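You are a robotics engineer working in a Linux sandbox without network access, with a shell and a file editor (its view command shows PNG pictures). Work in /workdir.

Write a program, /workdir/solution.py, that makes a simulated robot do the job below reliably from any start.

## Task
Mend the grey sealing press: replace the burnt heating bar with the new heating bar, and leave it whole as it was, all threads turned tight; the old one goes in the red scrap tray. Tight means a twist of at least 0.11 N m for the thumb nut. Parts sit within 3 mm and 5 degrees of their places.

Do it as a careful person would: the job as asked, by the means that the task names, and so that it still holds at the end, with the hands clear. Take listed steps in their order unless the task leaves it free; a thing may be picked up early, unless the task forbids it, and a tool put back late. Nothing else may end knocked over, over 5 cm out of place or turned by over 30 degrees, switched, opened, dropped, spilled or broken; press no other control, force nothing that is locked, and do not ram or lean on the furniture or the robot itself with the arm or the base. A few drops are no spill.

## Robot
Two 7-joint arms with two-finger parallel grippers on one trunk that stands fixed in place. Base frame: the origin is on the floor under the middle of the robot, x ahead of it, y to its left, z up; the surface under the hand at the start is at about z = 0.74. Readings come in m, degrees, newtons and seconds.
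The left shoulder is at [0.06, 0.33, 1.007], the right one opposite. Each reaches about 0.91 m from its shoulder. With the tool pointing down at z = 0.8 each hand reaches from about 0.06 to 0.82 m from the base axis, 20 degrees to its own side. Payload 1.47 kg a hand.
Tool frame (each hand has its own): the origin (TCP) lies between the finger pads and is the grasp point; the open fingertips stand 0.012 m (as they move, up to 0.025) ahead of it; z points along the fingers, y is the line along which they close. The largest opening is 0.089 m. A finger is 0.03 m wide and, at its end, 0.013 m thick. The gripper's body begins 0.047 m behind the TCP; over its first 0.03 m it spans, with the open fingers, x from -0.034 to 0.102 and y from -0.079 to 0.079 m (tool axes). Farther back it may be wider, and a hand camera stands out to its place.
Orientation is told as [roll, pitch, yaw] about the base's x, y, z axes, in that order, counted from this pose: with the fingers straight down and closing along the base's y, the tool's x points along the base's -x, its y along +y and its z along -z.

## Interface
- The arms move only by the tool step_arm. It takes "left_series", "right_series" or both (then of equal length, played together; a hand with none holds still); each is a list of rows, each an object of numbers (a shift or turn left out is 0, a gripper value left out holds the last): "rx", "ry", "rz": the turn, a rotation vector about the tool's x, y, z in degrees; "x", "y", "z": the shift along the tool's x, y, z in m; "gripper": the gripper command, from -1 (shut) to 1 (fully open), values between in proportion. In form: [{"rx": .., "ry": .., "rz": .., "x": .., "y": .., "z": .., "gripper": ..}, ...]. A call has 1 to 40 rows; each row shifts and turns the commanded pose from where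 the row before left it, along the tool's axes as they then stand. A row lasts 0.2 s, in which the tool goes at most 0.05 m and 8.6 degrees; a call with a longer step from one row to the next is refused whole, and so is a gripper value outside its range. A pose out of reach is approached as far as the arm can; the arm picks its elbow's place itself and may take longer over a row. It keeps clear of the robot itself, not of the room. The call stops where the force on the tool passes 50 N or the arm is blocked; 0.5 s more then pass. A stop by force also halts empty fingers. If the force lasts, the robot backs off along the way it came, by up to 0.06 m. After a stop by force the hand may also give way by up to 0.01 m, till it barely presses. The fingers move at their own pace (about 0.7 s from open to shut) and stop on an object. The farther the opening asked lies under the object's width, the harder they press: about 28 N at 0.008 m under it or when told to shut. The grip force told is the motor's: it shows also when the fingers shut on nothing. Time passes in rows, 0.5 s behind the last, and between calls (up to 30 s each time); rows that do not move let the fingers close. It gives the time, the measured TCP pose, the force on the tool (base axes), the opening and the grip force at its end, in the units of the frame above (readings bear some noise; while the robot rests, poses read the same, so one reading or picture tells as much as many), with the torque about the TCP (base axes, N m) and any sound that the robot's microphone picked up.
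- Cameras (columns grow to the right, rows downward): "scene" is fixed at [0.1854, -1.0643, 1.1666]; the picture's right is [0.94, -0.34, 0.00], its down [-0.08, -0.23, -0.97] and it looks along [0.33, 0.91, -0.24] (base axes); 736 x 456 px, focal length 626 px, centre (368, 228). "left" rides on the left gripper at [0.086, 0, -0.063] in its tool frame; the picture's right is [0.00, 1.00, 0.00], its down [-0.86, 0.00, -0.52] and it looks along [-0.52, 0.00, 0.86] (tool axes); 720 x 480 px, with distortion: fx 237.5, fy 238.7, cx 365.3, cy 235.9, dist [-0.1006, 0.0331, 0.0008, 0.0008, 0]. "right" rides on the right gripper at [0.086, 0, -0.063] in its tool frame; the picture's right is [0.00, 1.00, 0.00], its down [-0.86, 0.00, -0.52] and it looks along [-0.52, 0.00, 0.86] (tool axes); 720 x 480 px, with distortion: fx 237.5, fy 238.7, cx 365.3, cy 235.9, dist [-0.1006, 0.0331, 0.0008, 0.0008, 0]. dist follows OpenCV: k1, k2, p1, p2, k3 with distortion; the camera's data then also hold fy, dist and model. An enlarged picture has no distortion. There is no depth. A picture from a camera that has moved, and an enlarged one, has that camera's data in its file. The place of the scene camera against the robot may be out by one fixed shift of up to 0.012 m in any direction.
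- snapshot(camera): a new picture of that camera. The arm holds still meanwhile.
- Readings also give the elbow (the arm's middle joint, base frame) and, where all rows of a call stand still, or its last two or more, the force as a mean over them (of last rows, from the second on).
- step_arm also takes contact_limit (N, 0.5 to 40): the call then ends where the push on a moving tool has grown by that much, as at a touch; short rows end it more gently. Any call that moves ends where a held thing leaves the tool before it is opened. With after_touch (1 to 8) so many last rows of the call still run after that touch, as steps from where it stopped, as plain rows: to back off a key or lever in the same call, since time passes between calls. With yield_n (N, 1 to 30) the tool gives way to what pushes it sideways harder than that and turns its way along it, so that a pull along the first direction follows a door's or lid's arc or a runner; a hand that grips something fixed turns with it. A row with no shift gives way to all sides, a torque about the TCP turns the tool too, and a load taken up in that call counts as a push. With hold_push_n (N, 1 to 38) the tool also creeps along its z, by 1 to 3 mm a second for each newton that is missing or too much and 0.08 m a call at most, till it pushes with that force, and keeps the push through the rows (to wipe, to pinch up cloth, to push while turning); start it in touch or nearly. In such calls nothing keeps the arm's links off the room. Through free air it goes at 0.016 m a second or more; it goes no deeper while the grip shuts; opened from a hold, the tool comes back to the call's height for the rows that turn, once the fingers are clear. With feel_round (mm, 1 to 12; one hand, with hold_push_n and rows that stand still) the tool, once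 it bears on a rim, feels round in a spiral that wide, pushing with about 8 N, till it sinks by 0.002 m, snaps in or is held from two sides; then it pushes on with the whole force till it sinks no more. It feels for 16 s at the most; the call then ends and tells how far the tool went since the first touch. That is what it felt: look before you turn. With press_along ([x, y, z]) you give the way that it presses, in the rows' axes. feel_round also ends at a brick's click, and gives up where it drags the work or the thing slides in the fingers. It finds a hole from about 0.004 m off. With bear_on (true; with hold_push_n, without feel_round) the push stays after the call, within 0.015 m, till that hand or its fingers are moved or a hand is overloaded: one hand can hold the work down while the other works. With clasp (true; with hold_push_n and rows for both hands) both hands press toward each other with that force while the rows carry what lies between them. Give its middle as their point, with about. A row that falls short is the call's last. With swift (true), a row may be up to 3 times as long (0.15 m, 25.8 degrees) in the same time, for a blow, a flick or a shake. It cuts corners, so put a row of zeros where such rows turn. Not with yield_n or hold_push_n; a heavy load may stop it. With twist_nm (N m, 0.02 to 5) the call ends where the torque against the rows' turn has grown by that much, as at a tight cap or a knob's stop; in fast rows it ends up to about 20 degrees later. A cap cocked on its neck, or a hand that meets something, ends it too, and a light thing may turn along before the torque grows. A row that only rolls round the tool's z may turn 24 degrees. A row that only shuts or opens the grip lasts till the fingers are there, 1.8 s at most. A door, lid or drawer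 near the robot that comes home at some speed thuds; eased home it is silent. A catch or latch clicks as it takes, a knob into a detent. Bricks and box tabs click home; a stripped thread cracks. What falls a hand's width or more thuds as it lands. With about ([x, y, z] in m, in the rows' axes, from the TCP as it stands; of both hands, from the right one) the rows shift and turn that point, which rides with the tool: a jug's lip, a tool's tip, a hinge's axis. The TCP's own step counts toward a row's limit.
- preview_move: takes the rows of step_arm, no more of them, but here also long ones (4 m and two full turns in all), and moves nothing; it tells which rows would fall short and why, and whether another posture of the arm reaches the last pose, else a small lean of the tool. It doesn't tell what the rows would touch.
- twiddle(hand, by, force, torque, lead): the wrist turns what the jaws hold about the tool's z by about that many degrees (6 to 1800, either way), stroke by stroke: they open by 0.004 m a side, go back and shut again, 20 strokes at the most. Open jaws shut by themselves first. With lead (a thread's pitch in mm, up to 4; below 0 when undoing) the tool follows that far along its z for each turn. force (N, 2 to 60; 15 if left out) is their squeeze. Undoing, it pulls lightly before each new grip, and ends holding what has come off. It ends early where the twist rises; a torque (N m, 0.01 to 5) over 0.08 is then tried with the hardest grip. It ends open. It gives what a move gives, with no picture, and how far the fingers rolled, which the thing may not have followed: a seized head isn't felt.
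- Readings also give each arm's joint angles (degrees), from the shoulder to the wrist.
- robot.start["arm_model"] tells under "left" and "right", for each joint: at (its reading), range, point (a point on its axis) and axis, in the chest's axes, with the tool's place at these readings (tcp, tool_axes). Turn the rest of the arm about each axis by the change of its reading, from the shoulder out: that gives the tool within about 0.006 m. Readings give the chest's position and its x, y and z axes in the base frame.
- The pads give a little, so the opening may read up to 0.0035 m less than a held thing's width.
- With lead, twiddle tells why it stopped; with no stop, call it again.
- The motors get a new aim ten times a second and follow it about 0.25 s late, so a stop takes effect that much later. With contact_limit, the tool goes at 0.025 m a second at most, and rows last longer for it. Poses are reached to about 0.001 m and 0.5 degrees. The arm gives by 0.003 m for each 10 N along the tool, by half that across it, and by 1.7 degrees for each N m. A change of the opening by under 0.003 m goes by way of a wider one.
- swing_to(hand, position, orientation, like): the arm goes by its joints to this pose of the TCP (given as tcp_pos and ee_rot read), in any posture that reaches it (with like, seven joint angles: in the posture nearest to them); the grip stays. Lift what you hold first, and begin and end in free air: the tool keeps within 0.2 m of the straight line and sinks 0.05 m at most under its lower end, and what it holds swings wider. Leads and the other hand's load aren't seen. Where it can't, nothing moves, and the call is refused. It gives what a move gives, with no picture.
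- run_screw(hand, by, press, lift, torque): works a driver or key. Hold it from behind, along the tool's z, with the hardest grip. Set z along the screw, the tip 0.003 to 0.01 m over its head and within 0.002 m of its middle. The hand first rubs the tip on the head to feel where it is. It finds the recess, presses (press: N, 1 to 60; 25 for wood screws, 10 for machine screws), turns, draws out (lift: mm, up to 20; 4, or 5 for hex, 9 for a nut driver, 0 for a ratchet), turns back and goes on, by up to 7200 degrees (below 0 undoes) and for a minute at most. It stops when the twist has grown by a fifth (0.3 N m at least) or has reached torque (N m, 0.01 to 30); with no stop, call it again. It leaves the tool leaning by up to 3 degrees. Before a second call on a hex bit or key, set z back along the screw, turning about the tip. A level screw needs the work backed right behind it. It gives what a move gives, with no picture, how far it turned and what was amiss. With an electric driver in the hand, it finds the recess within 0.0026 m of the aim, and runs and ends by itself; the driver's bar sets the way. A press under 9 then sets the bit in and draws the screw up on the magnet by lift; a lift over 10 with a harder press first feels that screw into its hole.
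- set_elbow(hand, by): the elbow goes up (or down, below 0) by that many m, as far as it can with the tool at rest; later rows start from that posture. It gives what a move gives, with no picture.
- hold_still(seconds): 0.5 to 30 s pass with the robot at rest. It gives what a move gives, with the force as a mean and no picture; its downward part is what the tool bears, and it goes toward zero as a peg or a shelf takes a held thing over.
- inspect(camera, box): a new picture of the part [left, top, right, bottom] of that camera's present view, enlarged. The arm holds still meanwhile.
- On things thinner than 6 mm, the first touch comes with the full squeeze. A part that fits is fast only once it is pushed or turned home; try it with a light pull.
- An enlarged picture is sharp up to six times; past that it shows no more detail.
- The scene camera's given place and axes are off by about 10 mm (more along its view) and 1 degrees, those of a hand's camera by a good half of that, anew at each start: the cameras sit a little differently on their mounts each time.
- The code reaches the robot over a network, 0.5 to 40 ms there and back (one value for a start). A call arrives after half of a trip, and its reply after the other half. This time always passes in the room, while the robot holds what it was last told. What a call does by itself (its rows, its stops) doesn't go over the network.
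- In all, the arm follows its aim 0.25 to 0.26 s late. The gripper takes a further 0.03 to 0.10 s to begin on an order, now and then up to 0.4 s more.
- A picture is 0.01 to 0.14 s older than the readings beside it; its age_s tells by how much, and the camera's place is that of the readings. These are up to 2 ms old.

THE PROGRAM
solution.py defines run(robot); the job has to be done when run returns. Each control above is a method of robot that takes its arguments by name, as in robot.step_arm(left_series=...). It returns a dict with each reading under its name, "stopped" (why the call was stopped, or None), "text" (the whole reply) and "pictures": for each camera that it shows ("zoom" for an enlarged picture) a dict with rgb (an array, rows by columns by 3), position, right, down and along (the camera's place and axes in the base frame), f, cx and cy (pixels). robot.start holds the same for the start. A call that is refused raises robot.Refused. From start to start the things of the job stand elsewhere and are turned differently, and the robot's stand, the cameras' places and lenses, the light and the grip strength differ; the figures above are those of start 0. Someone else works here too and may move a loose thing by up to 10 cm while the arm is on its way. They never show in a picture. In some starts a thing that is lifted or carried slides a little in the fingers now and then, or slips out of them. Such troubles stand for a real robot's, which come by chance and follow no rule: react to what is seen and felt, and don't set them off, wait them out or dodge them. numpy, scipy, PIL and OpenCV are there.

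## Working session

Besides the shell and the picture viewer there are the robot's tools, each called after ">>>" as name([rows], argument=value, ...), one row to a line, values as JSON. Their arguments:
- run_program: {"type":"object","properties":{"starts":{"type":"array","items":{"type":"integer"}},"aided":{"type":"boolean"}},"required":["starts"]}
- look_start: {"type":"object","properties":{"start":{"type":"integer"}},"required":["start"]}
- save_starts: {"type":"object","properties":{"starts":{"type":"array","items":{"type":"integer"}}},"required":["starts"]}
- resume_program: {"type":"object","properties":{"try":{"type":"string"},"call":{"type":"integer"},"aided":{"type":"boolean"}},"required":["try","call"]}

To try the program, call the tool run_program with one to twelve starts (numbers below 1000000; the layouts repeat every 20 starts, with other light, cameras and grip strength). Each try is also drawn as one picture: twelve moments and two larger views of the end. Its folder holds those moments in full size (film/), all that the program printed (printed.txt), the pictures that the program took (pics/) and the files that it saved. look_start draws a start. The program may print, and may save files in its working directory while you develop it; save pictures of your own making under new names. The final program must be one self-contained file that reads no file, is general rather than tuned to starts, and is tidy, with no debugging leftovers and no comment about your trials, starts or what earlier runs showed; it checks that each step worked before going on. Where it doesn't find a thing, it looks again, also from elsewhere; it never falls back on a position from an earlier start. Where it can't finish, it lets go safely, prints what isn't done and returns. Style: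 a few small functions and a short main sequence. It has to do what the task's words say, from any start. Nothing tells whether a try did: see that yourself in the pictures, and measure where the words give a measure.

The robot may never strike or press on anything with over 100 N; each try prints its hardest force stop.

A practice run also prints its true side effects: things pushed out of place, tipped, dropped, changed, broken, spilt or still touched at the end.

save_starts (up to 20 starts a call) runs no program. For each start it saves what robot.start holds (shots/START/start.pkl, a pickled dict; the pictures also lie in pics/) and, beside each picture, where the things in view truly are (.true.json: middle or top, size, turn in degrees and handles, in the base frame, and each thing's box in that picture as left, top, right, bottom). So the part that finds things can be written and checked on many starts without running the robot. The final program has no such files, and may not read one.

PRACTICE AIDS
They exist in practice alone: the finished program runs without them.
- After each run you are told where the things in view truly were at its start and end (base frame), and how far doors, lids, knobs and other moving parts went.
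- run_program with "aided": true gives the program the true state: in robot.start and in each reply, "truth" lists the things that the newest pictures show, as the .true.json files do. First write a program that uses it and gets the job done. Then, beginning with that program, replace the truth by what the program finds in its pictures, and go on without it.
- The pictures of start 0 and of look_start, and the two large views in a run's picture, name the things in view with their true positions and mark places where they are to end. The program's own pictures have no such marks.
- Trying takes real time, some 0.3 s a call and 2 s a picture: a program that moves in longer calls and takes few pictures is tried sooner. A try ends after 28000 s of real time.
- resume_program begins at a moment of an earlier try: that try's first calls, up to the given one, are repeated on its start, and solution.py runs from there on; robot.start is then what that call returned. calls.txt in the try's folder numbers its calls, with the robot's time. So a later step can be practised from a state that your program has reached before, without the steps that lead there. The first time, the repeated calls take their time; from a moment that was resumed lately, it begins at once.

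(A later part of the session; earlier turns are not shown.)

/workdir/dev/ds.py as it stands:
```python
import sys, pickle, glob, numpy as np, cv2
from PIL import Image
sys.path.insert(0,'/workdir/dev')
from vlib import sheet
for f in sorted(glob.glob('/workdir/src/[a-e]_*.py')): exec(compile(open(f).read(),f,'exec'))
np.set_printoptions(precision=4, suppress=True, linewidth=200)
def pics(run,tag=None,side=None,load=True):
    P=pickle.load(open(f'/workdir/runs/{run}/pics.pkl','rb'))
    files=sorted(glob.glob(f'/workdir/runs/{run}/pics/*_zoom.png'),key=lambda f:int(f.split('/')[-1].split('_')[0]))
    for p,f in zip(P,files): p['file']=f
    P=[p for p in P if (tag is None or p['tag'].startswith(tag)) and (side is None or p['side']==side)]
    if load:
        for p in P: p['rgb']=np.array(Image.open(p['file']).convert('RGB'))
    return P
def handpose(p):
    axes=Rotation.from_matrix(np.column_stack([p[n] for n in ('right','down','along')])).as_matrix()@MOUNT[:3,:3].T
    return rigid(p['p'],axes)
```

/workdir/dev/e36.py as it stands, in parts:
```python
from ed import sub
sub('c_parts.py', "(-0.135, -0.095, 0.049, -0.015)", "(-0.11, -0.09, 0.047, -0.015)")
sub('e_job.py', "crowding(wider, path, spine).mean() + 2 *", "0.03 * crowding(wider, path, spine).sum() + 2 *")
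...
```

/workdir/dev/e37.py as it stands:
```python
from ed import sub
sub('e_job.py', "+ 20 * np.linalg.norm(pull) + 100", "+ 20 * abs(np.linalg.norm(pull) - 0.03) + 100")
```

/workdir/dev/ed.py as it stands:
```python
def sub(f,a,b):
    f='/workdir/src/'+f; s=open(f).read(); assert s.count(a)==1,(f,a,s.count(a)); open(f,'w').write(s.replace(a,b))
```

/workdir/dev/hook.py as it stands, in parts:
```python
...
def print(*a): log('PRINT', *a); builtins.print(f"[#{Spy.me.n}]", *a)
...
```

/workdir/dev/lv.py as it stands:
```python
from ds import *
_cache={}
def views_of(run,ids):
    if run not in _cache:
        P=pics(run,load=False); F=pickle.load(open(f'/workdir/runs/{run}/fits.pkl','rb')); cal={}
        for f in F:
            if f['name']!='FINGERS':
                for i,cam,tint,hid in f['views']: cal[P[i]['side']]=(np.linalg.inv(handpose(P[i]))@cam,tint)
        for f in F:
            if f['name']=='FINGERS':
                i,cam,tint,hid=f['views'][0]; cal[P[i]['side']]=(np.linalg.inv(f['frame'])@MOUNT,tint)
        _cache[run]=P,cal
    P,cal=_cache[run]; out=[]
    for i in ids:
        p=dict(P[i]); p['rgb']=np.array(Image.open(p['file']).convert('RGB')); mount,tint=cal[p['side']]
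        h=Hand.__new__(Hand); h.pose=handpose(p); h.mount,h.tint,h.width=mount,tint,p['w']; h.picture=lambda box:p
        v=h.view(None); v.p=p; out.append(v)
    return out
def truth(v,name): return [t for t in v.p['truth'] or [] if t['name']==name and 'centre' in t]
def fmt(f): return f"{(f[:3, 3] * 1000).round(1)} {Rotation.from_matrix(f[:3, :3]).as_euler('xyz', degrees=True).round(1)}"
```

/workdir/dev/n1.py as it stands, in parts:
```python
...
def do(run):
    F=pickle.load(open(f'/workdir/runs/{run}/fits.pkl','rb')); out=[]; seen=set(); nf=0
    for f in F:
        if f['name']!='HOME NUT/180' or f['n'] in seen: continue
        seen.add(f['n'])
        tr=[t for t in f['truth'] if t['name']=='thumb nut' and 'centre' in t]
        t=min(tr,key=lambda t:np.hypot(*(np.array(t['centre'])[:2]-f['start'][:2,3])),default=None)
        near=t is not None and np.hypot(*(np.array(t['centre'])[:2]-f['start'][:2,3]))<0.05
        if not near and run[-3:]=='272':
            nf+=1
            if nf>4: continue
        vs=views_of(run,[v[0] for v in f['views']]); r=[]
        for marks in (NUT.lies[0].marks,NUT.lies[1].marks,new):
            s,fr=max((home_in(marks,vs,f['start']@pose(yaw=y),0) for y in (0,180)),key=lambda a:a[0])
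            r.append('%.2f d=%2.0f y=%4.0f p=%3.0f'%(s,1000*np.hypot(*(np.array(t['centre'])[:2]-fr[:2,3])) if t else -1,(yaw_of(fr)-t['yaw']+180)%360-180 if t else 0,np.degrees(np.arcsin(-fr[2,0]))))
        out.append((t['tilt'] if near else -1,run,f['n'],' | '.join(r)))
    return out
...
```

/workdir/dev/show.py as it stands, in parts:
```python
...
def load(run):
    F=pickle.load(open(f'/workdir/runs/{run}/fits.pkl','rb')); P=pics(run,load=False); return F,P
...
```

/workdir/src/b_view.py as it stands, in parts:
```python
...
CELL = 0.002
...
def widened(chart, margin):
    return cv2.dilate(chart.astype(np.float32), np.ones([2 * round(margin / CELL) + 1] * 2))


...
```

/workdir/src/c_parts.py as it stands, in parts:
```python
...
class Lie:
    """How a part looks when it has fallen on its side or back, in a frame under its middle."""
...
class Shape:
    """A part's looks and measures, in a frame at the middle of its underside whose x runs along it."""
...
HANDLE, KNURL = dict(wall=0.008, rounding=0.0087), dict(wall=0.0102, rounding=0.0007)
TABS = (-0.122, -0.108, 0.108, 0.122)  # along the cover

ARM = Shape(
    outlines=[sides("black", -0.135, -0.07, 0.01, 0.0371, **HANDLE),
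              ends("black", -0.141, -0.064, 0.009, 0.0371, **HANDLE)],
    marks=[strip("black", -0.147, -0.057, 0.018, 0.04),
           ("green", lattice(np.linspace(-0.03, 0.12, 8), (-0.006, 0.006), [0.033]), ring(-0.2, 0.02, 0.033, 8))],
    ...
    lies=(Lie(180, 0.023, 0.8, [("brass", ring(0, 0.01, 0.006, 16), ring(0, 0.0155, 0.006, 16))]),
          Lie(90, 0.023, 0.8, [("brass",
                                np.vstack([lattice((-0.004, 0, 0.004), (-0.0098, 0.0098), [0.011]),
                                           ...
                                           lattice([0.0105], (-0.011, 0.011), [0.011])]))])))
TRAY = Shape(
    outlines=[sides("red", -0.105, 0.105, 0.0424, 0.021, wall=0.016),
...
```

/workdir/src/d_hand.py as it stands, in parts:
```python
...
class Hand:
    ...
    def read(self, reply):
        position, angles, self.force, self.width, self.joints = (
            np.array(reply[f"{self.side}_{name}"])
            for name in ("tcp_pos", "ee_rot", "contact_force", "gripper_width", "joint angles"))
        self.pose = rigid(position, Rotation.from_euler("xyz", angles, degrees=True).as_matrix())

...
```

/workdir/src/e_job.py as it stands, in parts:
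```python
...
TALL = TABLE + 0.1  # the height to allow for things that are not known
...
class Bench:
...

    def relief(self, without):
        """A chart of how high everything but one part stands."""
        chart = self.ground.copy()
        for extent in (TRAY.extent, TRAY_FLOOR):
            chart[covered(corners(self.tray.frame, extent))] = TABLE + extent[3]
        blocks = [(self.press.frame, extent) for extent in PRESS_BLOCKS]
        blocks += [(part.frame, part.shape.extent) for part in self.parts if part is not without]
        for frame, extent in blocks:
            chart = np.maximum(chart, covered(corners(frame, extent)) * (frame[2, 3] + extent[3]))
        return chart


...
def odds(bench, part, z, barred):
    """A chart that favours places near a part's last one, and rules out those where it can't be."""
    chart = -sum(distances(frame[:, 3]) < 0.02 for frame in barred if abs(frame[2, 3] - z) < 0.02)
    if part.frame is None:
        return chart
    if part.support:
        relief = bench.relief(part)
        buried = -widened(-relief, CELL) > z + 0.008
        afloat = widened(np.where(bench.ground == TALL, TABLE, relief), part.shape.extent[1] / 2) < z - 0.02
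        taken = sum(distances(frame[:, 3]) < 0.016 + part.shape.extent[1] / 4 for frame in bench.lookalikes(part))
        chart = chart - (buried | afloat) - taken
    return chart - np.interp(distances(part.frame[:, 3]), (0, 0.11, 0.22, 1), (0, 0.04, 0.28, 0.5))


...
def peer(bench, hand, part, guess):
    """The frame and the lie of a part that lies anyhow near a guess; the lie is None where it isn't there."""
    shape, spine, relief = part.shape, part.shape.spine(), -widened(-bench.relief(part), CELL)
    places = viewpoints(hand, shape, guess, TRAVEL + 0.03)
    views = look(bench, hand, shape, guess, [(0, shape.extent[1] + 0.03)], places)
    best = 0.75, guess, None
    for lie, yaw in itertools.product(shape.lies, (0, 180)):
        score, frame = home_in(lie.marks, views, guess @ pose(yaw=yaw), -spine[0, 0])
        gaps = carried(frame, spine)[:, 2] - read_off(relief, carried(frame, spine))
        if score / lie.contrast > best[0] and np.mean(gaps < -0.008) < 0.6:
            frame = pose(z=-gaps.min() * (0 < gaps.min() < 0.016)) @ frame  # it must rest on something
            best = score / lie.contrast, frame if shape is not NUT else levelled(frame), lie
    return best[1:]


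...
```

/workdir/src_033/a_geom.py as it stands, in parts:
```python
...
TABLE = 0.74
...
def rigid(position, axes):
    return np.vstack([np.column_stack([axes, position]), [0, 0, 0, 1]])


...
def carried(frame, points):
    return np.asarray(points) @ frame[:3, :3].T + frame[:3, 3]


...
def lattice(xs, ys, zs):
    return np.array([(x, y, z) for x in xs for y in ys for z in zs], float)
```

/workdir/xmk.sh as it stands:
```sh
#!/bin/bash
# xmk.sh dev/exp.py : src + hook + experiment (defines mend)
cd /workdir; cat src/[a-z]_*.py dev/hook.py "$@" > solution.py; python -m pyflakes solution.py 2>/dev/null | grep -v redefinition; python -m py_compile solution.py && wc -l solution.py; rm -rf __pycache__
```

```bash
cd /workdir/dev; python - <<'E'
from lv import *
s=pickle.load(open('/workdir/shots/16/start.pkl','rb')); m=s['arm_model']['left']
def elbow(q):
    T=np.eye(4)
    for i,a in enumerate(q):
        p=np.array(m['point'][i]); R=Rotation.from_rotvec(np.radians(a-m['at'][i])*np.array(m['axis'][i])).as_matrix()
        T=T@rigid(p-R@p,R)
    return carried(T,m['point'][3])+[0,0,1.007]
for q in ([74,64.1,-50],[80.4,47.8,-60.5],[86.6,38.4,-67.8],[66,-68,-46.7],[30,29,-11]): print(q,elbow(q))
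E
grep -h "r=\[ *-*[0-9.]* *\(59\|60\|5[0-9]\|49\)\.[0-9]* " ../runs/035_*/log.txt | grep STOP | sed 's/ STOP.*//; s/{.*}//; s/F=.*q=/q=/' | cut -c1-130
```

```text
[74, 64.1, -50] [0.1754 0.0735 1.1046]
[80.4, 47.8, -60.5] [0.1442 0.1064 1.1846]
[86.6, 38.4, -67.8] [0.1203 0.1356 1.2243]
[66, -68, -46.7] [-0.0101  0.5814  1.1502]
[30, 29, -11] [0.2271 0.2451 1.2383]
  #219 t=334.9 l 17  p=[0.4843 0.0223 0.7679] r=[  0.   50.1 139.9] q=[21.  37.2 13. ]
  #249 t=386.8 l 17  p=[0.4651 0.0269 0.7657] r=[  0.1  60.  150. ] q=[ 91.5  65.4 -50.3]
  #433 t=624.5 l 17  p=[0.4388 0.0541 0.7676] r=[  0.2  50.2 175.3] q=[ 63.8  18.6 -19.2]
  #462 t=668.8 l 16  p=[0.4388 0.0468 0.7676] r=[  0.   49.9 174.9] q=[101.1  44.6 -40.8]
  #608 t=863.9 l 17  p=[0.4754 0.0247 0.7732] r=[ -0.1  60.1 159.8] q=[105.9  72.8 -60.2]
  #368 t=499.9 r 17  p=[ 0.5607 -0.1351  0.7683] r=[  -0.5   50.5 -155.2] q=[22.8 37.4 -5.5]
  #401 t=552.1 r 17  p=[ 0.5707 -0.1477  0.7677] r=[   0.    50.1 -159.7] q=[ 42.7  41.1 -27.1]
  #222 t=335.1 r 17  p=[ 0.5105 -0.2574  0.7676] r=[   0.    49.8 -129.8] q=[-77.9  61.1  72.8]
  #253 t=382.3 r 16  p=[ 0.5092 -0.2532  0.7679] r=[   0.    50.  -129.9] q=[-76.9  58.5  67. ]
  #429 t=606.4 r 17  p=[ 0.5163 -0.2626  0.7678] r=[   0.3   49.7 -109.7] q=[-71.2  46.2  63.1]
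  #463 t=665.0 r 17  p=[ 0.5117 -0.2506  0.7677] r=[   0.    49.8 -140. ] q=[-75.5  73.4  75.8]
  #494 t=715.8 r 17  p=[ 0.5148 -0.2529  0.7678] r=[   0.    50.  -139.9] q=[-73.2  63.1  68.6]
  #602 t=857.1 r 16  p=[ 0.5218 -0.2401  0.7678] r=[   0.3   50.  -139.6] q=[-64.8  54.8  59.1]
  #209 t=307.5 r 16  p=[ 0.5166 -0.0974  0.7679] r=[  -0.4   49.9 -140.3] q=[-11.1  40.3  30.5]
  #446 t=597.2 r 17  p=[ 0.5163 -0.0962  0.7683] r=[   0.4   50.2 -139.6] q=[-19.9  45.   41.6]
  #477 t=649.0 r 17  p=[ 0.5145 -0.0989  0.7655] r=[   0.    60.2 -135. ] q=[-14.6  50.1  26.8]
  #206 t=286.6 l 16  p=[0.4436 0.162  0.7684] r=[ -0.1  50.  120. ] q=[-0.4 12.5 11.7]
  #234 t=329.4 l 17  p=[0.4277 0.1432 0.7657] r=[   0.    60.2 -155.1] q=[30.1 21.7 20.7]
  #449 t=603.3 l 17  p=[0.4228 0.1658 0.7681] r=[   0.4   50.3 -139.8] q=[ 162.6  -37.  -115.2]
  #479 t=653.5 l 17  p=[0.4151 0.1585 0.7676] r=[  -0.2   50.  -140. ] q=[10.  21.2 37.9]
  #409 t=554.6 l 17  p=[0.5875 0.1509 0.7657] r=[  0.2  60.  175.1] q=[ 74.   64.1 -50. ]
  #417 t=548.9 r 17  p=[ 0.606  -0.2605  0.7711] r=[   0.2   50.3 -149.7] q=[-48.1  49.5  46.6]
  #448 t=600.2 r 17  p=[ 0.59   -0.2514  0.7656] r=[  -0.1   60.2 -170.3] q=[-10.1  48.3  18.4]
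```

```bash
cd /workdir/dev; cat > e38.py <<'E'
from ed import sub
old = open('/workdir/src/c_parts.py').read()
a = old.index('          Lie(90, 0.023, 0.8, [("brass",'); b = old.index("TRAY = Shape(")
sub('c_parts.py', old[a:b], """          Lie(90, 0.023, 0.8, [("brass", NUT_FLANK, around) for around in NUT_SURROUNDS])))
""")
sub('c_parts.py', """TABS = (-0.122, -0.108, 0.108, 0.122)  # along the cover
""", """TABS = (-0.122, -0.108, 0.108, 0.122)  # along the cover
NUT_FLANK = np.vstack([lattice((-0.004, 0, 0.004), (-0.0098, 0.0098), [0.011]),  # knurls and collar, seen from the side
                       lattice([0.0095], (-0.006, 0, 0.006), [0.011])])
NUT_SURROUNDS = (np.vstack([lattice((-0.0095, 0.0155), (-0.007, 0, 0.007), [0.011]),
                            lattice([0.0105], (-0.011, 0.011), [0.011])]), lattice([0], (-0.015, 0.015), [0.011]))
""")
sub('e_job.py', '''    def relief(self, without):
        """A chart of how high everything but one part stands."""
        chart = self.ground.copy()
''', '''    def relief(self, without, unknown=TALL):
        """A chart of how high everything but one part stands."""
        chart = np.where(self.ground == TALL, unknown, self.ground)
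''')
sub('e_job.py', """        relief = bench.relief(part)
        buried = -widened(-relief, CELL) > z + 0.008
        afloat = widened(np.where(bench.ground == TALL, TABLE, relief), part.shape.extent[1] / 2) < z - 0.02
""", """        buried = -widened(-bench.relief(part), CELL) > z + 0.008
        afloat = widened(bench.relief(part, TABLE), part.shape.extent[1] / 2) < z - 0.02
""")
sub('e_job.py', "-widened(-bench.relief(part), CELL)\n    places", "-widened(-bench.relief(part, TABLE), CELL)\n    places")
E
python e38.py; sed -i 's/for marks in (NUT.lies\[0\].marks,NUT.lies\[1\].marks,new)/for marks in (NUT.lies[0].marks,NUT.lies[1].marks)/' n1.py; python n1.py | awk '{printf "%s:%s/%s(%s) ", $1,$4,$0~/\|/?substr($0,index($0,"|")+2,4):"", substr($0,index($0,"|")+7,12); if (NR%4==0) print ""}'; awk 'length>120' ../src/*.py
```

```text
-1:0.08/0.09(d=94 y=  90 ) -1:0.40/0.46(d=53 y=-175 ) -1:0.48/0.44(d=81 y= 162 ) -1:0.49/0.45(d=138 y=-171) 
-1:0.48/0.46(d=190 y= 120) -1:0.42/0.47(d=200 y= -32) -1:0.35/0.33(d=141 y=  78) -1:0.42/0.48(d=200 y= -31) 
-1:0.30/0.35(d=159 y=  36) 0:1.00/0.94(d= 1 y=  10 ) 0:1.00/0.94(d= 1 y= 152 ) 0:1.00/0.94(d= 1 y= -30 ) 
0:1.00/0.93(d= 1 y= -26 ) 0:1.00/0.94(d= 1 y=  83 ) 0:1.00/0.93(d= 1 y= 158 ) 0:1.00/0.94(d= 1 y=-160 ) 
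0:1.00/0.93(d= 1 y=  58 ) 0:1.00/0.94(d= 2 y= -51 ) 0:1.00/0.94(d= 1 y=-144 ) 0:1.00/0.93(d= 2 y= 133 ) 
0:1.00/0.94(d= 6 y=-153 ) 0:1.00/0.93(d= 1 y= -65 ) 0:1.00/0.94(d= 3 y=-103 ) 52:0.97/0.98(d= 3 y=-134 ) 
90:0.88/0.98(d= 1 y= -94 ) 90:0.86/0.86(d= 4 y=  87 ) 90:0.85/0.86(d= 2 y=  91 ) 90:0.88/0.87(d= 3 y=  88 ) 
90:0.86/0.86(d= 2 y=  88 ) 90:0.83/0.83(d= 2 y= 107 ) 90:0.85/0.86(d= 3 y=  90 ) 90:0.87/0.87(d= 2 y=  91 ) 
90:0.83/0.97(d= 0 y=  93 ) 90:0.90/1.00(d= 1 y=  90 ) 90:0.92/1.00(d= 0 y=  94 ) 90:0.88/1.00(d= 2 y=  91 ) 
90:0.90/1.00(d= 1 y= -88 ) 90:0.86/1.00(d= 2 y= -90 ) 90:0.82/1.00(d= 1 y= -88 ) 90:0.41/0.45(d=32 y= 136 ) 
90:0.42/0.45(d=54 y= 130 ) 90:0.43/0.44(d=53 y= 149 ) 90:0.91/1.00(d= 1 y=  88 ) 90:0.92/1.00(d= 4 y= -91 ) 
90:0.89/1.00(d= 1 y=  89 ) 90:0.88/0.85(d= 3 y= 107 ) 90:0.95/1.00(d= 3 y= -91 ) 90:0.99/1.00(d= 2 y= -92 ) 
90:0.90/1.00(d= 1 y=  92 ) 90:0.91/1.00(d= 2 y= -89 ) 90:0.91/1.00(d= 2 y=  91 ) 90:0.92/1.00(d= 1 y=  90 ) 
90:0.90/1.00(d= 2 y= -88 ) 90:0.91/1.00(d= 2 y= -93 ) 180:1.00/0.94(d= 1 y=   3 ) 180:1.00/0.94(d= 1 y=  77 ) 
180:1.00/0.94(d= 1 y= 158 ) 180:1.00/0.94(d= 1 y= 164 ) 180:1.00/0.94(d= 2 y=  65 ) 180:0.99/0.93(d= 0 y= -70 ) 
180:1.00/0.94(d= 1 y= -46 ) 180:1.00/0.94(d= 1 y=  17 ) 180:1.00/0.94(d= 1 y=-102 ) 180:1.00/0.94(d= 1 y= -99 ) 
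```

```bash
cd /workdir; cp -r src src_036; cat > dev/x10.py <<'E'

DROP = {'burnt heating bar': 1.0, 'new heating bar': 1.0, 'cloth cover': 0.8}
CAP = 1400
E
./xmk.sh dev/x10.py
```

```text
1485 solution.py
```

>>> run_program(starts=[296,297,284,288,290,281,283,299], aided=true)

```text
start 296: the program ran to its end; ended at 1206 s after 889 calls; force stops 0; side effects: none; picture: runs/036_start296/film.png
truly, at the start (base frame, m): grey press body middle [0.551, -0.082, 0.789], turned -73.0 degrees; new heating bar middle [0.371, 0.13, 0.756], turned -101.0 degrees; cloth cover middle [0.561, -0.1, 0.798], turned -73.0 degrees; press arm middle [0.557, -0.085, 0.827], turned -73.0 degrees; thumb nut middle [0.526, 0.011, 0.803], turned -73.0 degrees; thumb nut middle [0.596, -0.21, 0.803], turned -73.0 degrees; scrap tray top [0.381, -0.155, 0.744], turned -90.0 degrees; card rest middle [0.371, 0.13, 0.746], turned -101.0 degrees; blue sample cone middle [0.463, 0.315, 0.806], turned -90.0 degrees; yellow sample cone middle [0.387, 0.315, 0.806], turned -90.0 degrees; red sample cone middle [0.539, 0.315, 0.806], turned -90.0 degrees; cone carrier middle [0.501, 0.315, 0.782], turned -90.0 degrees; green sample cone middle [0.615, 0.315, 0.806], turned -90.0 degrees; red checked tea towel middle [0.593, -0.567, 0.759]; red scrap tray middle [0.381, -0.155, 0.751], turned -90.0 degrees; leaflet middle [0.775, -0.021, 0.873], turned -89.0 degrees
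truly, at the end (base frame, m): grey press body middle [0.552, -0.082, 0.789], turned -72.0 degrees; new heating bar middle [0.562, -0.1, 0.796], turned -72.0 degrees; cloth cover middle [0.561, -0.099, 0.798], turned -72.0 degrees; press arm middle [0.558, -0.084, 0.827], turned -72.0 degrees; thumb nut middle [0.526, 0.011, 0.803], turned -3.0 degrees; thumb nut middle [0.597, -0.21, 0.803], turned -75.0 degrees; burnt heating bar middle [0.397, -0.149, 0.748], turned -89.0 degrees; scrap tray top [0.381, -0.155, 0.744], turned -90.0 degrees; yellow sample cone middle [0.387, 0.315, 0.806], turned -90.0 degrees; blue sample cone middle [0.463, 0.315, 0.806], turned -90.0 degrees; toothpick pot middle [0.376, 0.47, 0.769], turned -90.0 degrees; green t-shirt middle [0.356, -0.585, 0.762]; red sample cone middle [0.539, 0.315, 0.806], turned -90.0 degrees; cone carrier middle [0.501, 0.315, 0.782], turned -90.0 degrees; stand plinth middle [0.537, 0.53, 0.752], turned -90.0 degrees; green sample cone middle [0.615, 0.315, 0.806], turned -90.0 degrees
[#283] INJECTED DROP after row 2
[#284] the cloth cover slipped out of the right hand; trying again
[#365] INJECTED DROP after row 13
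[#366] the burnt heating bar slipped out of the right hand; trying again
[#427] INJECTED DROP after row 1
[#428] the new heating bar slipped out of the right hand; trying again
[#886] The press is mended, and the burnt bar is in the scrap tray.

start 297: the program ran to its end; ended at 933 s after 772 calls; force stops 0; side effects: none; picture: runs/036_start297/film.png
truly, at the start (base frame, m): grey press body middle [0.62, -0.036, 0.789], turned -87.0 degrees; new heating bar middle [0.393, 0.1, 0.756], turned -84.0 degrees; cloth cover middle [0.625, -0.056, 0.798], turned -87.0 degrees; press arm middle [0.624, -0.041, 0.827], turned -87.0 degrees; thumb nut middle [0.619, 0.06, 0.803], turned -87.0 degrees; thumb nut middle [0.631, -0.172, 0.803], turned -87.0 degrees; scrap tray top [0.496, -0.097, 0.744], turned 91.0 degrees; yellow sample cone middle [0.387, 0.365, 0.806], turned -90.0 degrees; blue sample cone middle [0.463, 0.365, 0.806], turned -90.0 degrees; red sample cone middle [0.539, 0.365, 0.806], turned -90.0 degrees; card rest middle [0.393, 0.1, 0.746], turned -84.0 degrees; cone carrier middle [0.501, 0.365, 0.782], turned -90.0 degrees; green sample cone middle [0.615, 0.365, 0.806], turned -90.0 degrees; red scrap tray middle [0.496, -0.097, 0.751], turned 91.0 degrees; green t-shirt middle [0.356, -0.535, 0.762]; red checked tea towel middle [0.593, -0.517, 0.759]
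truly, at the end (base frame, m): grey press body middle [0.619, -0.036, 0.789], turned -87.0 degrees; new heating bar middle [0.393, 0.1, 0.756], turned -84.0 degrees; cloth cover middle [0.472, 0.161, 0.746], turned -55.0 degrees; press arm middle [0.555, -0.363, 0.762], turned -5.0 degrees; thumb nut middle [0.517, 0.203, 0.748], turned -35.0 degrees; thumb nut middle [0.581, -0.25, 0.748], turned -76.0 degrees; burnt heating bar middle [0.613, -0.056, 0.799], turned -87.0 degrees; scrap tray top [0.496, -0.097, 0.744], turned 91.0 degrees; yellow sample cone middle [0.387, 0.365, 0.806], turned -90.0 degrees; blue sample cone middle [0.463, 0.365, 0.806], turned -90.0 degrees; toothpick pot middle [0.376, 0.52, 0.769], turned -90.0 degrees; red sample cone middle [0.539, 0.365, 0.806], turned -90.0 degrees; green t-shirt middle [0.356, -0.535, 0.762]; cone carrier middle [0.501, 0.365, 0.782], turned -90.0 degrees; green sample cone middle [0.615, 0.365, 0.806], turned -90.0 degrees; stand plinth middle [0.537, 0.58, 0.752], turned -90.0 degrees
[#153] the thumb nut slipped out of the right hand; trying again
[#186] the fingers missed the thumb nut; trying again
[#392] INJECTED DROP after row 1
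[#393] the burnt heating bar slipped out of the right hand; trying again
[#466] the right hand fell short: stopped in row 5 (right hand): the force on the tool changed by as much as was asked; the commanded pose now lies on the row's line, as far along as the tool got; trying again
[#516] the right hand fell short: stopped in row 6 (right hand): the force on the tool changed by as much as was asked; the commanded pose now lies on the row's line, as far along as the tool got; trying again
[#568] the right hand fell short: stopped in row 5 (right hand): the force on the tool changed by as much as was asked; the commanded pose now lies on the row's line, as far along as the tool got; trying again
[#617] the right hand fell short: stopped in row 6 (right hand): the force on the tool changed by as much as was asked; the commanded pose now lies on the row's line, as far along as the tool got; trying again
[#667] the right hand fell short: stopped in row 5 (right hand): the force on the tool changed by as much as was asked; the commanded pose now lies on the row's line, as far along as the tool got; trying again
[#717] the right hand fell short: stopped in row 6 (right hand): the force on the tool changed by as much as was asked; the commanded pose now lies on the row's line, as far along as the tool got; trying again
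[#767] The press is not mended: the right hand fell short: stopped in row 6 (right hand): the force on the tool changed by as much as was asked; the commanded pose now lies on the row's line, as far along as the tool got.

start 284: the program crashed; ended at 1857 s after 1401 calls; force stops 0; side effects: none; picture: runs/036_start284/film.png
truly, at the start (base frame, m): grey press body middle [0.612, 0.032, 0.789], turned -88.0 degrees; new heating bar middle [0.491, 0.153, 0.756], turned -75.0 degrees; cloth cover middle [0.616, 0.012, 0.798], turned -88.0 degrees; press arm middle [0.616, 0.027, 0.827], turned -88.0 degrees; thumb nut middle [0.612, 0.128, 0.803], turned -88.0 degrees; thumb nut middle [0.621, -0.104, 0.803], turned -88.0 degrees; scrap tray top [0.434, -0.154, 0.744], turned -90.0 degrees; red scrap tray middle [0.434, -0.154, 0.751], turned -90.0 degrees; yellow sample cone middle [0.437, 0.315, 0.806], turned -90.0 degrees; blue sample cone middle [0.513, 0.315, 0.806], turned -90.0 degrees; red sample cone middle [0.589, 0.315, 0.806], turned -90.0 degrees; card rest middle [0.491, 0.153, 0.746], turned -75.0 degrees; cone carrier middle [0.551, 0.315, 0.782], turned -90.0 degrees; green sample cone middle [0.665, 0.315, 0.806], turned -90.0 degrees; toothpick pot middle [0.426, 0.47, 0.769], turned -90.0 degrees
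truly, at the end (base frame, m): grey press body middle [0.617, 0.033, 0.789], turned -86.0 degrees; new heating bar middle [0.544, 0.064, 0.744], turned -83.0 degrees; cloth cover middle [0.543, -0.182, 0.746], turned -85.0 degrees; press arm middle [0.583, -0.411, 0.762], turned -5.0 degrees; thumb nut middle [0.486, 0.028, 0.748], turned -40.0 degrees; thumb nut middle [0.621, -0.21, 0.748], turned -38.0 degrees; burnt heating bar middle [0.435, -0.154, 0.748], turned -90.0 degrees; scrap tray top [0.434, -0.154, 0.744], turned -90.0 degrees; card rest middle [0.487, 0.155, 0.746], turned -79.0 degrees; red scrap tray middle [0.434, -0.154, 0.751], turned -90.0 degrees; leaflet middle [0.84, -0.043, 0.873], turned -92.0 degrees; green t-shirt middle [0.406, -0.585, 0.762]; red sample cone middle [0.589, 0.315, 0.806], turned -90.0 degrees; blue sample cone middle [0.513, 0.315, 0.806], turned -90.0 degrees; green sample cone middle [0.665, 0.315, 0.806], turned -90.0 degrees; cone carrier middle [0.551, 0.315, 0.782], turned -90.0 degrees
he cloth cover slipped out of the right hand; trying again
[#341] the fingers missed the cloth cover; trying again
[#379] the fingers met something on their way; trying again
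[#532] the fingers missed the cloth cover; trying again
[#587] the fingers met something on their way; trying again
[#692] INJECTED DROP after row 1
[#693] the burnt heating bar slipped out of the left hand; trying again
[#791] INJECTED DROP after row 9
[#792] the new heating bar slipped out of the left hand; trying again
[#976] the fingers met something on their way; trying again
[#1043] the fingers met something on their way; trying again
[#1319] the new heating bar is not in its place; trying again
Traceback (most recent call last):
  File "solution.py", line 1480, in run
    try: _run(s)
         ~~~~^^^
  File "solution.py", line 1377, in run
    mend(bench)
    ~~~~^^^^^^^
  File "solution.py", line 1361, in mend
    persist(refit, bench, bench.new_bar, PINS)
    ~~~~~~~^^^^^^^^^^^^^^^^^^^^^^^^^^^^^^^^^^^
  File "solution.py", line 1306, in persist
    return step(bench, *arguments)
  File "solution.py", line 1350, in refit
    hand = move(bench, part)
  File "solution.py", line 1457, in g
    r = f(*a, **k)
  File "solution.py", line 1266, in move
    locate(bench, support, [hand])
    ~~~~~~^^^^^^^^^^^^^^^^^^^^^^^^
  File "solution.py", line 941, in locate
    frame = inspect(bench, hand, part, guess)
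  File "solution.py", line 905, in inspect
    views = look(bench, hand, shape, guess, shape.sights, viewpoints(hand, shape, guess, TRAVEL)[:2])
  File "solution.py", line 897, in look
    hand.travel(viewpoint)
    ~~~~~~~~~~~^^^^^^^^^^^
  File "solution.py", line 641, in travel
    self.go(*self.route(target))
    ~~~~~~~^^^^^^^^^^^^^^^^^^^^^
  File "solution.py", line 588, in go
    stopped = self.slide(*targets, **options)
  File "solution.py", line 583, in slide
    if stopped := self.play(steps[first:first + 40], **options):
                  ~~~~~~~~~^^^^^^^^^^^^^^^^^^^^^^^^^^^^^^^^^^^^
  File "solution.py", line 543, in play
    reply = self.robot.step_arm(**{f"{self.side}_series": rows}, **options)
  File "solution.py", line 1398, in call
    if s.n > CAP: raise RuntimeError('call cap')
                  ^^^^^^^^^^^^^^^^^^^^^^^^^^^^^^
RuntimeError: call cap

start 288: the program ran to its end; ended at 1496 s after 1095 calls; force stops 0; side effects: none; picture: runs/036_start288/film.png
truly, at the start (base frame, m): grey press body middle [0.594, 0.074, 0.789], turned -75.0 degrees; new heating bar middle [0.433, 0.285, 0.756], turned -112.0 degrees; cloth cover middle [0.603, 0.056, 0.798], turned -75.0 degrees; press arm middle [0.599, 0.07, 0.827], turned -75.0 degrees; thumb nut middle [0.573, 0.168, 0.803], turned -75.0 degrees; thumb nut middle [0.633, -0.056, 0.803], turned -75.0 degrees; scrap tray top [0.432, 0.001, 0.744], turned -98.0 degrees; red scrap tray middle [0.432, 0.001, 0.751], turned -98.0 degrees; yellow sample cone middle [0.437, 0.465, 0.806], turned -90.0 degrees; card rest middle [0.433, 0.285, 0.746], turned -112.0 degrees; blue sample cone middle [0.513, 0.465, 0.806], turned -90.0 degrees; green t-shirt middle [0.406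, -0.435, 0.762]; red sample cone middle [0.589, 0.465, 0.806], turned -90.0 degrees; cone carrier middle [0.551, 0.465, 0.782], turned -90.0 degrees; red checked tea towel middle [0.643, -0.417, 0.759]; green sample cone middle [0.665, 0.465, 0.806], turned -90.0 degrees
truly, at the end (base frame, m): grey press body middle [0.592, 0.074, 0.789], turned -75.0 degrees; new heating bar middle [0.602, 0.056, 0.796], turned -75.0 degrees; cloth cover middle [0.601, 0.056, 0.798], turned -74.0 degrees; press arm middle [0.598, 0.07, 0.827], turned -75.0 degrees; thumb nut middle [0.571, 0.168, 0.803], turned -87.0 degrees; thumb nut middle [0.632, -0.056, 0.803], turned 35.0 degrees; burnt heating bar middle [0.436, 0.004, 0.748], turned -98.0 degrees; scrap tray top [0.432, 0.001, 0.744], turned -98.0 degrees; yellow sample cone middle [0.437, 0.465, 0.806], turned -90.0 degrees; blue sample cone middle [0.513, 0.465, 0.806], turned -90.0 degrees; green t-shirt middle [0.406, -0.435, 0.762]; red sample cone middle [0.589, 0.465, 0.806], turned -90.0 degrees; cone carrier middle [0.551, 0.465, 0.782], turned -90.0 degrees; toothpick pot middle [0.426, 0.62, 0.769], turned -90.0 degrees; card rest middle [0.432, 0.286, 0.746], turned -113.0 degrees; green sample cone middle [0.665, 0.465, 0.806], turned -90.0 degrees
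[#288] INJECTED DROP after row 1
[#289] the cloth cover slipped out of the left hand; trying again
[#373] INJECTED DROP after row 12
[#374] the burnt heating bar slipped out of the left hand; trying again
[#435] INJECTED DROP after row 14
[#436] the new heating bar slipped out of the left hand; trying again
[#563] INJECTED DROP after row 4
[#564] the cloth cover slipped out of the left hand; trying again
[#1092] The press is mended, and the burnt bar is in the scrap tray.

start 290: the program crashed; ended at 1776 s after 1401 calls; force stops 0; side effects: none; picture: runs/036_start290/film.png
truly, at the start (base frame, m): grey press body middle [0.541, -0.009, 0.789], turned -88.0 degrees; new heating bar middle [0.378, 0.194, 0.756], turned -103.0 degrees; cloth cover middle [0.545, -0.029, 0.798], turned -88.0 degrees; press arm middle [0.545, -0.014, 0.827], turned -88.0 degrees; thumb nut middle [0.542, 0.087, 0.803], turned -88.0 degrees; thumb nut middle [0.548, -0.145, 0.803], turned -88.0 degrees; scrap tray top [0.399, -0.106, 0.744], turned -82.0 degrees; red scrap tray middle [0.399, -0.106, 0.751], turned -82.0 degrees; yellow sample cone middle [0.387, 0.365, 0.806], turned -90.0 degrees; blue sample cone middle [0.463, 0.365, 0.806], turned -90.0 degrees; card rest middle [0.378, 0.194, 0.746], turned -103.0 degrees; red sample cone middle [0.539, 0.365, 0.806], turned -90.0 degrees; leaflet middle [0.749, -0.009, 0.873], turned -79.0 degrees; cone carrier middle [0.501, 0.365, 0.782], turned -90.0 degrees; green sample cone middle [0.615, 0.365, 0.806], turned -90.0 degrees
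truly, at the end (base frame, m): grey press body middle [0.54, -0.01, 0.789], turned -89.0 degrees; new heating bar middle [0.545, -0.03, 0.796], turned -89.0 degrees; cloth cover middle [0.546, -0.03, 0.798], turned -88.0 degrees; press arm middle [0.559, -0.363, 0.762], turned -5.0 degrees; thumb nut middle [0.617, -0.222, 0.748], turned -35.0 degrees; thumb nut middle [0.548, -0.146, 0.803], turned -112.0 degrees; burnt heating bar middle [0.398, -0.107, 0.748], turned -82.0 degrees; scrap tray top [0.399, -0.106, 0.744], turned -82.0 degrees; leaflet middle [0.749, -0.009, 0.873], turned -79.0 degrees; red scrap tray middle [0.399, -0.106, 0.751], turned -82.0 degrees; yellow sample cone middle [0.387, 0.365, 0.806], turned -90.0 degrees; blue sample cone middle [0.463, 0.365, 0.806], turned -90.0 degrees; card rest middle [0.378, 0.194, 0.746], turned -103.0 degrees; toothpick pot middle [0.376, 0.52, 0.769], turned -90.0 degrees; red sample cone middle [0.539, 0.365, 0.806], turned -90.0 degrees; cone carrier middle [0.501, 0.365, 0.782], turned -90.0 degrees
[#331] INJECTED DROP after row 1
[#332] the burnt heating bar slipped out of the right hand; trying again
[#432] INJECTED DROP after row 1
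[#433] the new heating bar slipped out of the left hand; trying again
[#799] the press is not to be found; trying again
[#907] the press is not to be found; trying again
[#1017] the press is not to be found; trying again
[#1127] the press is not to be found; trying again
[#1237] the press is not to be found; trying again
[#1347] the press is not to be found; trying again
Traceback (most recent call last):
  File "solution.py", line 1480, in run
    try: _run(s)
         ~~~~^^^
  File "solution.py", line 1377, in run
    mend(bench)
    ~~~~^^^^^^^
  File "solution.py", line 1364, in mend
    persist(refit, bench, nut, COVER)
    ~~~~~~~^^^^^^^^^^^^^^^^^^^^^^^^^^
  File "solution.py", line 1306, in persist
    return step(bench, *arguments)
  File "solution.py", line 1350, in refit
    hand = move(bench, part)
  File "solution.py", line 1457, in g
    r = f(*a, **k)
  File "solution.py", line 1266, in move
    locate(bench, support, [hand])
    ~~~~~~^^^^^^^^^^^^^^^^^^^^^^^^
  File "solution.py", line 941, in locate
    frame = inspect(bench, hand, part, guess)
  File "solution.py", line 905, in inspect
    views = look(bench, hand, shape, guess, shape.sights, viewpoints(hand, shape, guess, TRAVEL)[:2])
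  File "solution.py", line 897, in look
    hand.travel(viewpoint)
    ~~~~~~~~~~~^^^^^^^^^^^
  File "solution.py", line 641, in travel
    self.go(*self.route(target))
    ~~~~~~~^^^^^^^^^^^^^^^^^^^^^
  File "solution.py", line 588, in go
    stopped = self.slide(*targets, **options)
  File "solution.py", line 583, in slide
    if stopped := self.play(steps[first:first + 40], **options):
                  ~~~~~~~~~^^^^^^^^^^^^^^^^^^^^^^^^^^^^^^^^^^^^
  File "solution.py", line 543, in play
    reply = self.robot.step_arm(**{f"{self.side}_series": rows}, **options)
  File "solution.py", line 1398, in call
    if s.n > CAP: raise RuntimeError('call cap')
                  ^^^^^^^^^^^^^^^^^^^^^^^^^^^^^^
RuntimeError: call cap

start 281: the program ran to its end; ended at 1455 s after 1041 calls; force stops 0; side effects: none; picture: runs/036_start281/film.png
truly, at the start (base frame, m): grey press body middle [0.537, 0.101, 0.789], turned -77.0 degrees; new heating bar middle [0.385, 0.078, 0.756], turned -96.0 degrees; cloth cover middle [0.546, 0.083, 0.798], turned -77.0 degrees; press arm middle [0.542, 0.097, 0.827], turned -77.0 degrees; thumb nut middle [0.52, 0.196, 0.803], turned -77.0 degrees; thumb nut middle [0.572, -0.03, 0.803], turned -77.0 degrees; scrap tray top [0.496, -0.171, 0.744], turned 162.0 degrees; yellow sample cone middle [0.387, 0.365, 0.806], turned -90.0 degrees; blue sample cone middle [0.463, 0.365, 0.806], turned -90.0 degrees; red sample cone middle [0.539, 0.365, 0.806], turned -90.0 degrees; cone carrier middle [0.501, 0.365, 0.782], turned -90.0 degrees; red scrap tray middle [0.496, -0.171, 0.751], turned 162.0 degrees; green sample cone middle [0.615, 0.365, 0.806], turned -90.0 degrees; card rest middle [0.385, 0.078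, 0.746], turned -96.0 degrees; leaflet middle [0.789, -0.05, 0.873], turned -93.0 degrees; toothpick pot middle [0.376, 0.52, 0.769], turned -90.0 degrees
truly, at the end (base frame, m): grey press body middle [0.536, 0.1, 0.789], turned -76.0 degrees; new heating bar middle [0.544, 0.081, 0.796], turned -76.0 degrees; cloth cover middle [0.544, 0.081, 0.798], turned -76.0 degrees; press arm middle [0.54, 0.096, 0.827], turned -76.0 degrees; thumb nut middle [0.517, 0.194, 0.803], turned -57.0 degrees; thumb nut middle [0.572, -0.031, 0.803], turned -46.0 degrees; burnt heating bar middle [0.495, -0.16, 0.748], turned -20.0 degrees; scrap tray top [0.496, -0.171, 0.744], turned 162.0 degrees; yellow sample cone middle [0.387, 0.365, 0.806], turned -90.0 degrees; blue sample cone middle [0.463, 0.365, 0.806], turned -90.0 degrees; toothpick pot middle [0.376, 0.52, 0.769], turned -90.0 degrees; green t-shirt middle [0.356, -0.535, 0.762]; red sample cone middle [0.539, 0.365, 0.806], turned -90.0 degrees; cone carrier middle [0.501, 0.365, 0.782], turned -90.0 degrees; green sample cone middle [0.615, 0.365, 0.806], turned -90.0 degrees; stand plinth middle [0.537, 0.58, 0.752], turned -90.0 degrees
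[#275] INJECTED DROP after row 5
[#276] the cloth cover slipped out of the left hand; trying again
[#423] INJECTED DROP after row 19
[#424] the burnt heating bar slipped out of the right hand; trying again
[#487] INJECTED DROP after row 2
[#488] the new heating bar slipped out of the left hand; trying again
[#596] INJECTED DROP after row 4
[#597] the cloth cover slipped out of the left hand; trying again
[#837] the fingers missed the thumb nut; trying again
[#1038] The press is mended, and the burnt bar is in the scrap tray.

start 283: the program ran to its end; ended at 1120 s after 903 calls; force stops 0; side effects: none; picture: runs/036_start283/film.png
truly, at the start (base frame, m): grey press body middle [0.615, -0.041, 0.789], turned -88.0 degrees; new heating bar middle [0.474, 0.069, 0.756], turned -62.0 degrees; cloth cover middle [0.619, -0.061, 0.798], turned -88.0 degrees; press arm middle [0.619, -0.046, 0.827], turned -88.0 degrees; thumb nut middle [0.616, 0.055, 0.803], turned -88.0 degrees; thumb nut middle [0.623, -0.177, 0.803], turned -88.0 degrees; scrap tray top [0.442, -0.162, 0.744], turned -59.0 degrees; red scrap tray middle [0.442, -0.162, 0.751], turned -59.0 degrees; yellow sample cone middle [0.387, 0.315, 0.806], turned -90.0 degrees; blue sample cone middle [0.463, 0.315, 0.806], turned -90.0 degrees; card rest middle [0.474, 0.069, 0.746], turned -62.0 degrees; red sample cone middle [0.539, 0.315, 0.806], turned -90.0 degrees; cone carrier middle [0.501, 0.315, 0.782], turned -90.0 degrees; green sample cone middle [0.615, 0.315, 0.806], turned -90.0 degrees
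truly, at the end (base frame, m): grey press body middle [0.615, -0.041, 0.789], turned -88.0 degrees; new heating bar middle [0.474, 0.069, 0.756], turned -61.0 degrees; cloth cover middle [0.504, -0.072, 0.746], turned -61.0 degrees; press arm middle [0.56, -0.413, 0.762], turned -5.0 degrees; thumb nut middle [0.49, 0.15, 0.748], turned -51.0 degrees; thumb nut middle [0.62, -0.262, 0.748], turned -82.0 degrees; burnt heating bar middle [0.607, -0.063, 0.799], turned -87.0 degrees; scrap tray top [0.442, -0.162, 0.744], turned -59.0 degrees; yellow sample cone middle [0.387, 0.315, 0.806], turned -90.0 degrees; blue sample cone middle [0.463, 0.315, 0.806], turned -90.0 degrees; toothpick pot middle [0.376, 0.47, 0.769], turned -90.0 degrees; red sample cone middle [0.539, 0.315, 0.806], turned -90.0 degrees; green t-shirt middle [0.356, -0.585, 0.762]; cone carrier middle [0.501, 0.315, 0.782], turned -90.0 degrees; stand plinth middle [0.537, 0.53, 0.752], turned -90.0 degrees; green sample cone middle [0.615, 0.315, 0.806], turned -90.0 degrees
[#286] INJECTED DROP after row 9
[#287] the cloth cover slipped out of the right hand; trying again
[#350] INJECTED DROP after row 2
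[#351] the burnt heating bar slipped out of the right hand; trying again
[#497] the fingers met something on their way; trying again
[#546] the right hand fell short: stopped in row 5 (right hand): the force on the tool changed by as much as was asked; the commanded pose now lies on the row's line, as far along as the tool got; trying again
[#597] the fingers met something on their way; trying again
[#646] the right hand fell short: out of reach; trying again
[#791] the fingers missed the burnt heating bar; trying again
[#845] the fingers met something on their way; trying again
[#898] The press is not mended: the fingers met something on their way.

start 299: the program crashed; ended at 1848 s after 1401 calls; force stops 0; side effects: spare arm is still touched; picture: runs/036_start299/film.png
truly, at the start (base frame, m): grey press body middle [0.591, 0.02, 0.789], turned -74.0 degrees; new heating bar middle [0.407, 0.139, 0.756], turned -62.0 degrees; cloth cover middle [0.601, 0.002, 0.798], turned -74.0 degrees; press arm middle [0.597, 0.016, 0.827], turned -74.0 degrees; thumb nut middle [0.568, 0.113, 0.803], turned -74.0 degrees; thumb nut middle [0.633, -0.11, 0.803], turned -74.0 degrees; scrap tray top [0.404, -0.126, 0.744], turned -103.0 degrees; blue sample cone middle [0.463, 0.365, 0.806], turned -90.0 degrees; yellow sample cone middle [0.387, 0.365, 0.806], turned -90.0 degrees; red sample cone middle [0.539, 0.365, 0.806], turned -90.0 degrees; green sample cone middle [0.615, 0.365, 0.806], turned -90.0 degrees; cone carrier middle [0.501, 0.365, 0.782], turned -90.0 degrees; card rest middle [0.407, 0.139, 0.746], turned -62.0 degrees; red scrap tray middle [0.404, -0.126, 0.751], turned -103.0 degrees; toothpick pot middle [0.376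, 0.52, 0.769], turned -90.0 degrees
truly, at the end (base frame, m): grey press body middle [0.589, 0.019, 0.789], turned -74.0 degrees; new heating bar middle [0.599, 0.001, 0.796], turned -74.0 degrees; cloth cover middle [0.599, 0.001, 0.798], turned 106.0 degrees; press arm middle [0.595, 0.015, 0.863], turned -74.0 degrees; thumb nut middle [0.567, 0.112, 0.803], turned -22.0 degrees; thumb nut middle [0.63, -0.111, 0.803], turned -93.0 degrees; burnt heating bar middle [0.404, -0.126, 0.748], turned -104.0 degrees; scrap tray top [0.404, -0.126, 0.744], turned -103.0 degrees; leaflet middle [0.798, -0.026, 0.873], turned -88.0 degrees; yellow sample cone middle [0.387, 0.365, 0.806], turned -90.0 degrees; red scrap tray middle [0.404, -0.126, 0.751], turned -103.0 degrees; blue sample cone middle [0.463, 0.365, 0.806], turned -90.0 degrees; card rest middle [0.409, 0.139, 0.746], turned -62.0 degrees; toothpick pot middle [0.376, 0.52, 0.769], turned -90.0 degrees; red sample cone middle [0.539, 0.365, 0.806], turned -90.0 degrees; cone carrier middle [0.501, 0.365, 0.782], turned -90.0 degrees
[#279] INJECTED DROP after row 5
[#280] the cloth cover slipped out of the right hand; trying again
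[#431] INJECTED DROP after row 7
[#432] the burnt heating bar slipped out of the right hand; trying again
[#530] INJECTED DROP after row 6
[#531] the new heating bar slipped out of the right hand; trying again
[#638] INJECTED DROP after row 12
[#639] the cloth cover slipped out of the right hand; trying again
[#723] the right hand fell short: stopped in row 11 (right hand): the force on the tool changed by as much as was asked; the commanded pose now lies on the row's line, as far along as the tool got; trying again
[#1065] the cloth cover is not in its place; trying again
Traceback (most recent call last):
  File "solution.py", line 1480, in run
    try: _run(s)
         ~~~~^^^
  File "solution.py", line 1377, in run
    mend(bench)
    ~~~~^^^^^^^
  File "solution.py", line 1365, in mend
    persist(refit, bench, bench.arm, NUTS)
    ~~~~~~~^^^^^^^^^^^^^^^^^^^^^^^^^^^^^^^
  File "solution.py", line 1306, in persist
    return step(bench, *arguments)
  File "solution.py", line 1350, in refit
    hand = move(bench, part)
  File "solution.py", line 1457, in g
    r = f(*a, **k)
  File "solution.py", line 1268, in move
    shift(bench, hand, part, seated)
    ~~~~~^^^^^^^^^^^^^^^^^^^^^^^^^^^
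  File "solution.py", line 1279, in shift
    put(bench, hand, part.goal(), seated)
    ~~~^^^^^^^^^^^^^^^^^^^^^^^^^^^^^^^^^^
  File "solution.py", line 1457, in g
    r = f(*a, **k)
  File "solution.py", line 1030, in put
    hand.settle(clear @ goal @ np.linalg.inv(hand.held))
    ~~~~~~~~~~~^^^^^^^^^^^^^^^^^^^^^^^^^^^^^^^^^^^^^^^^^
  File "solution.py", line 596, in settle
    self.go(target, pace=0.01)
    ~~~~~~~^^^^^^^^^^^^^^^^^^^
  File "solution.py", line 588, in go
    stopped = self.slide(*targets, **options)
  File "solution.py", line 583, in slide
    if stopped := self.play(steps[first:first + 40], **options):
                  ~~~~~~~~~^^^^^^^^^^^^^^^^^^^^^^^^^^^^^^^^^^^^
  File "solution.py", line 543, in play
    reply = self.robot.step_arm(**{f"{self.side}_series": rows}, **options)
  File "solution.py", line 1398, in call
    if s.n > CAP: raise RuntimeError('call cap')
                  ^^^^^^^^^^^^^^^^^^^^^^^^^^^^^^
RuntimeError: call cap
```

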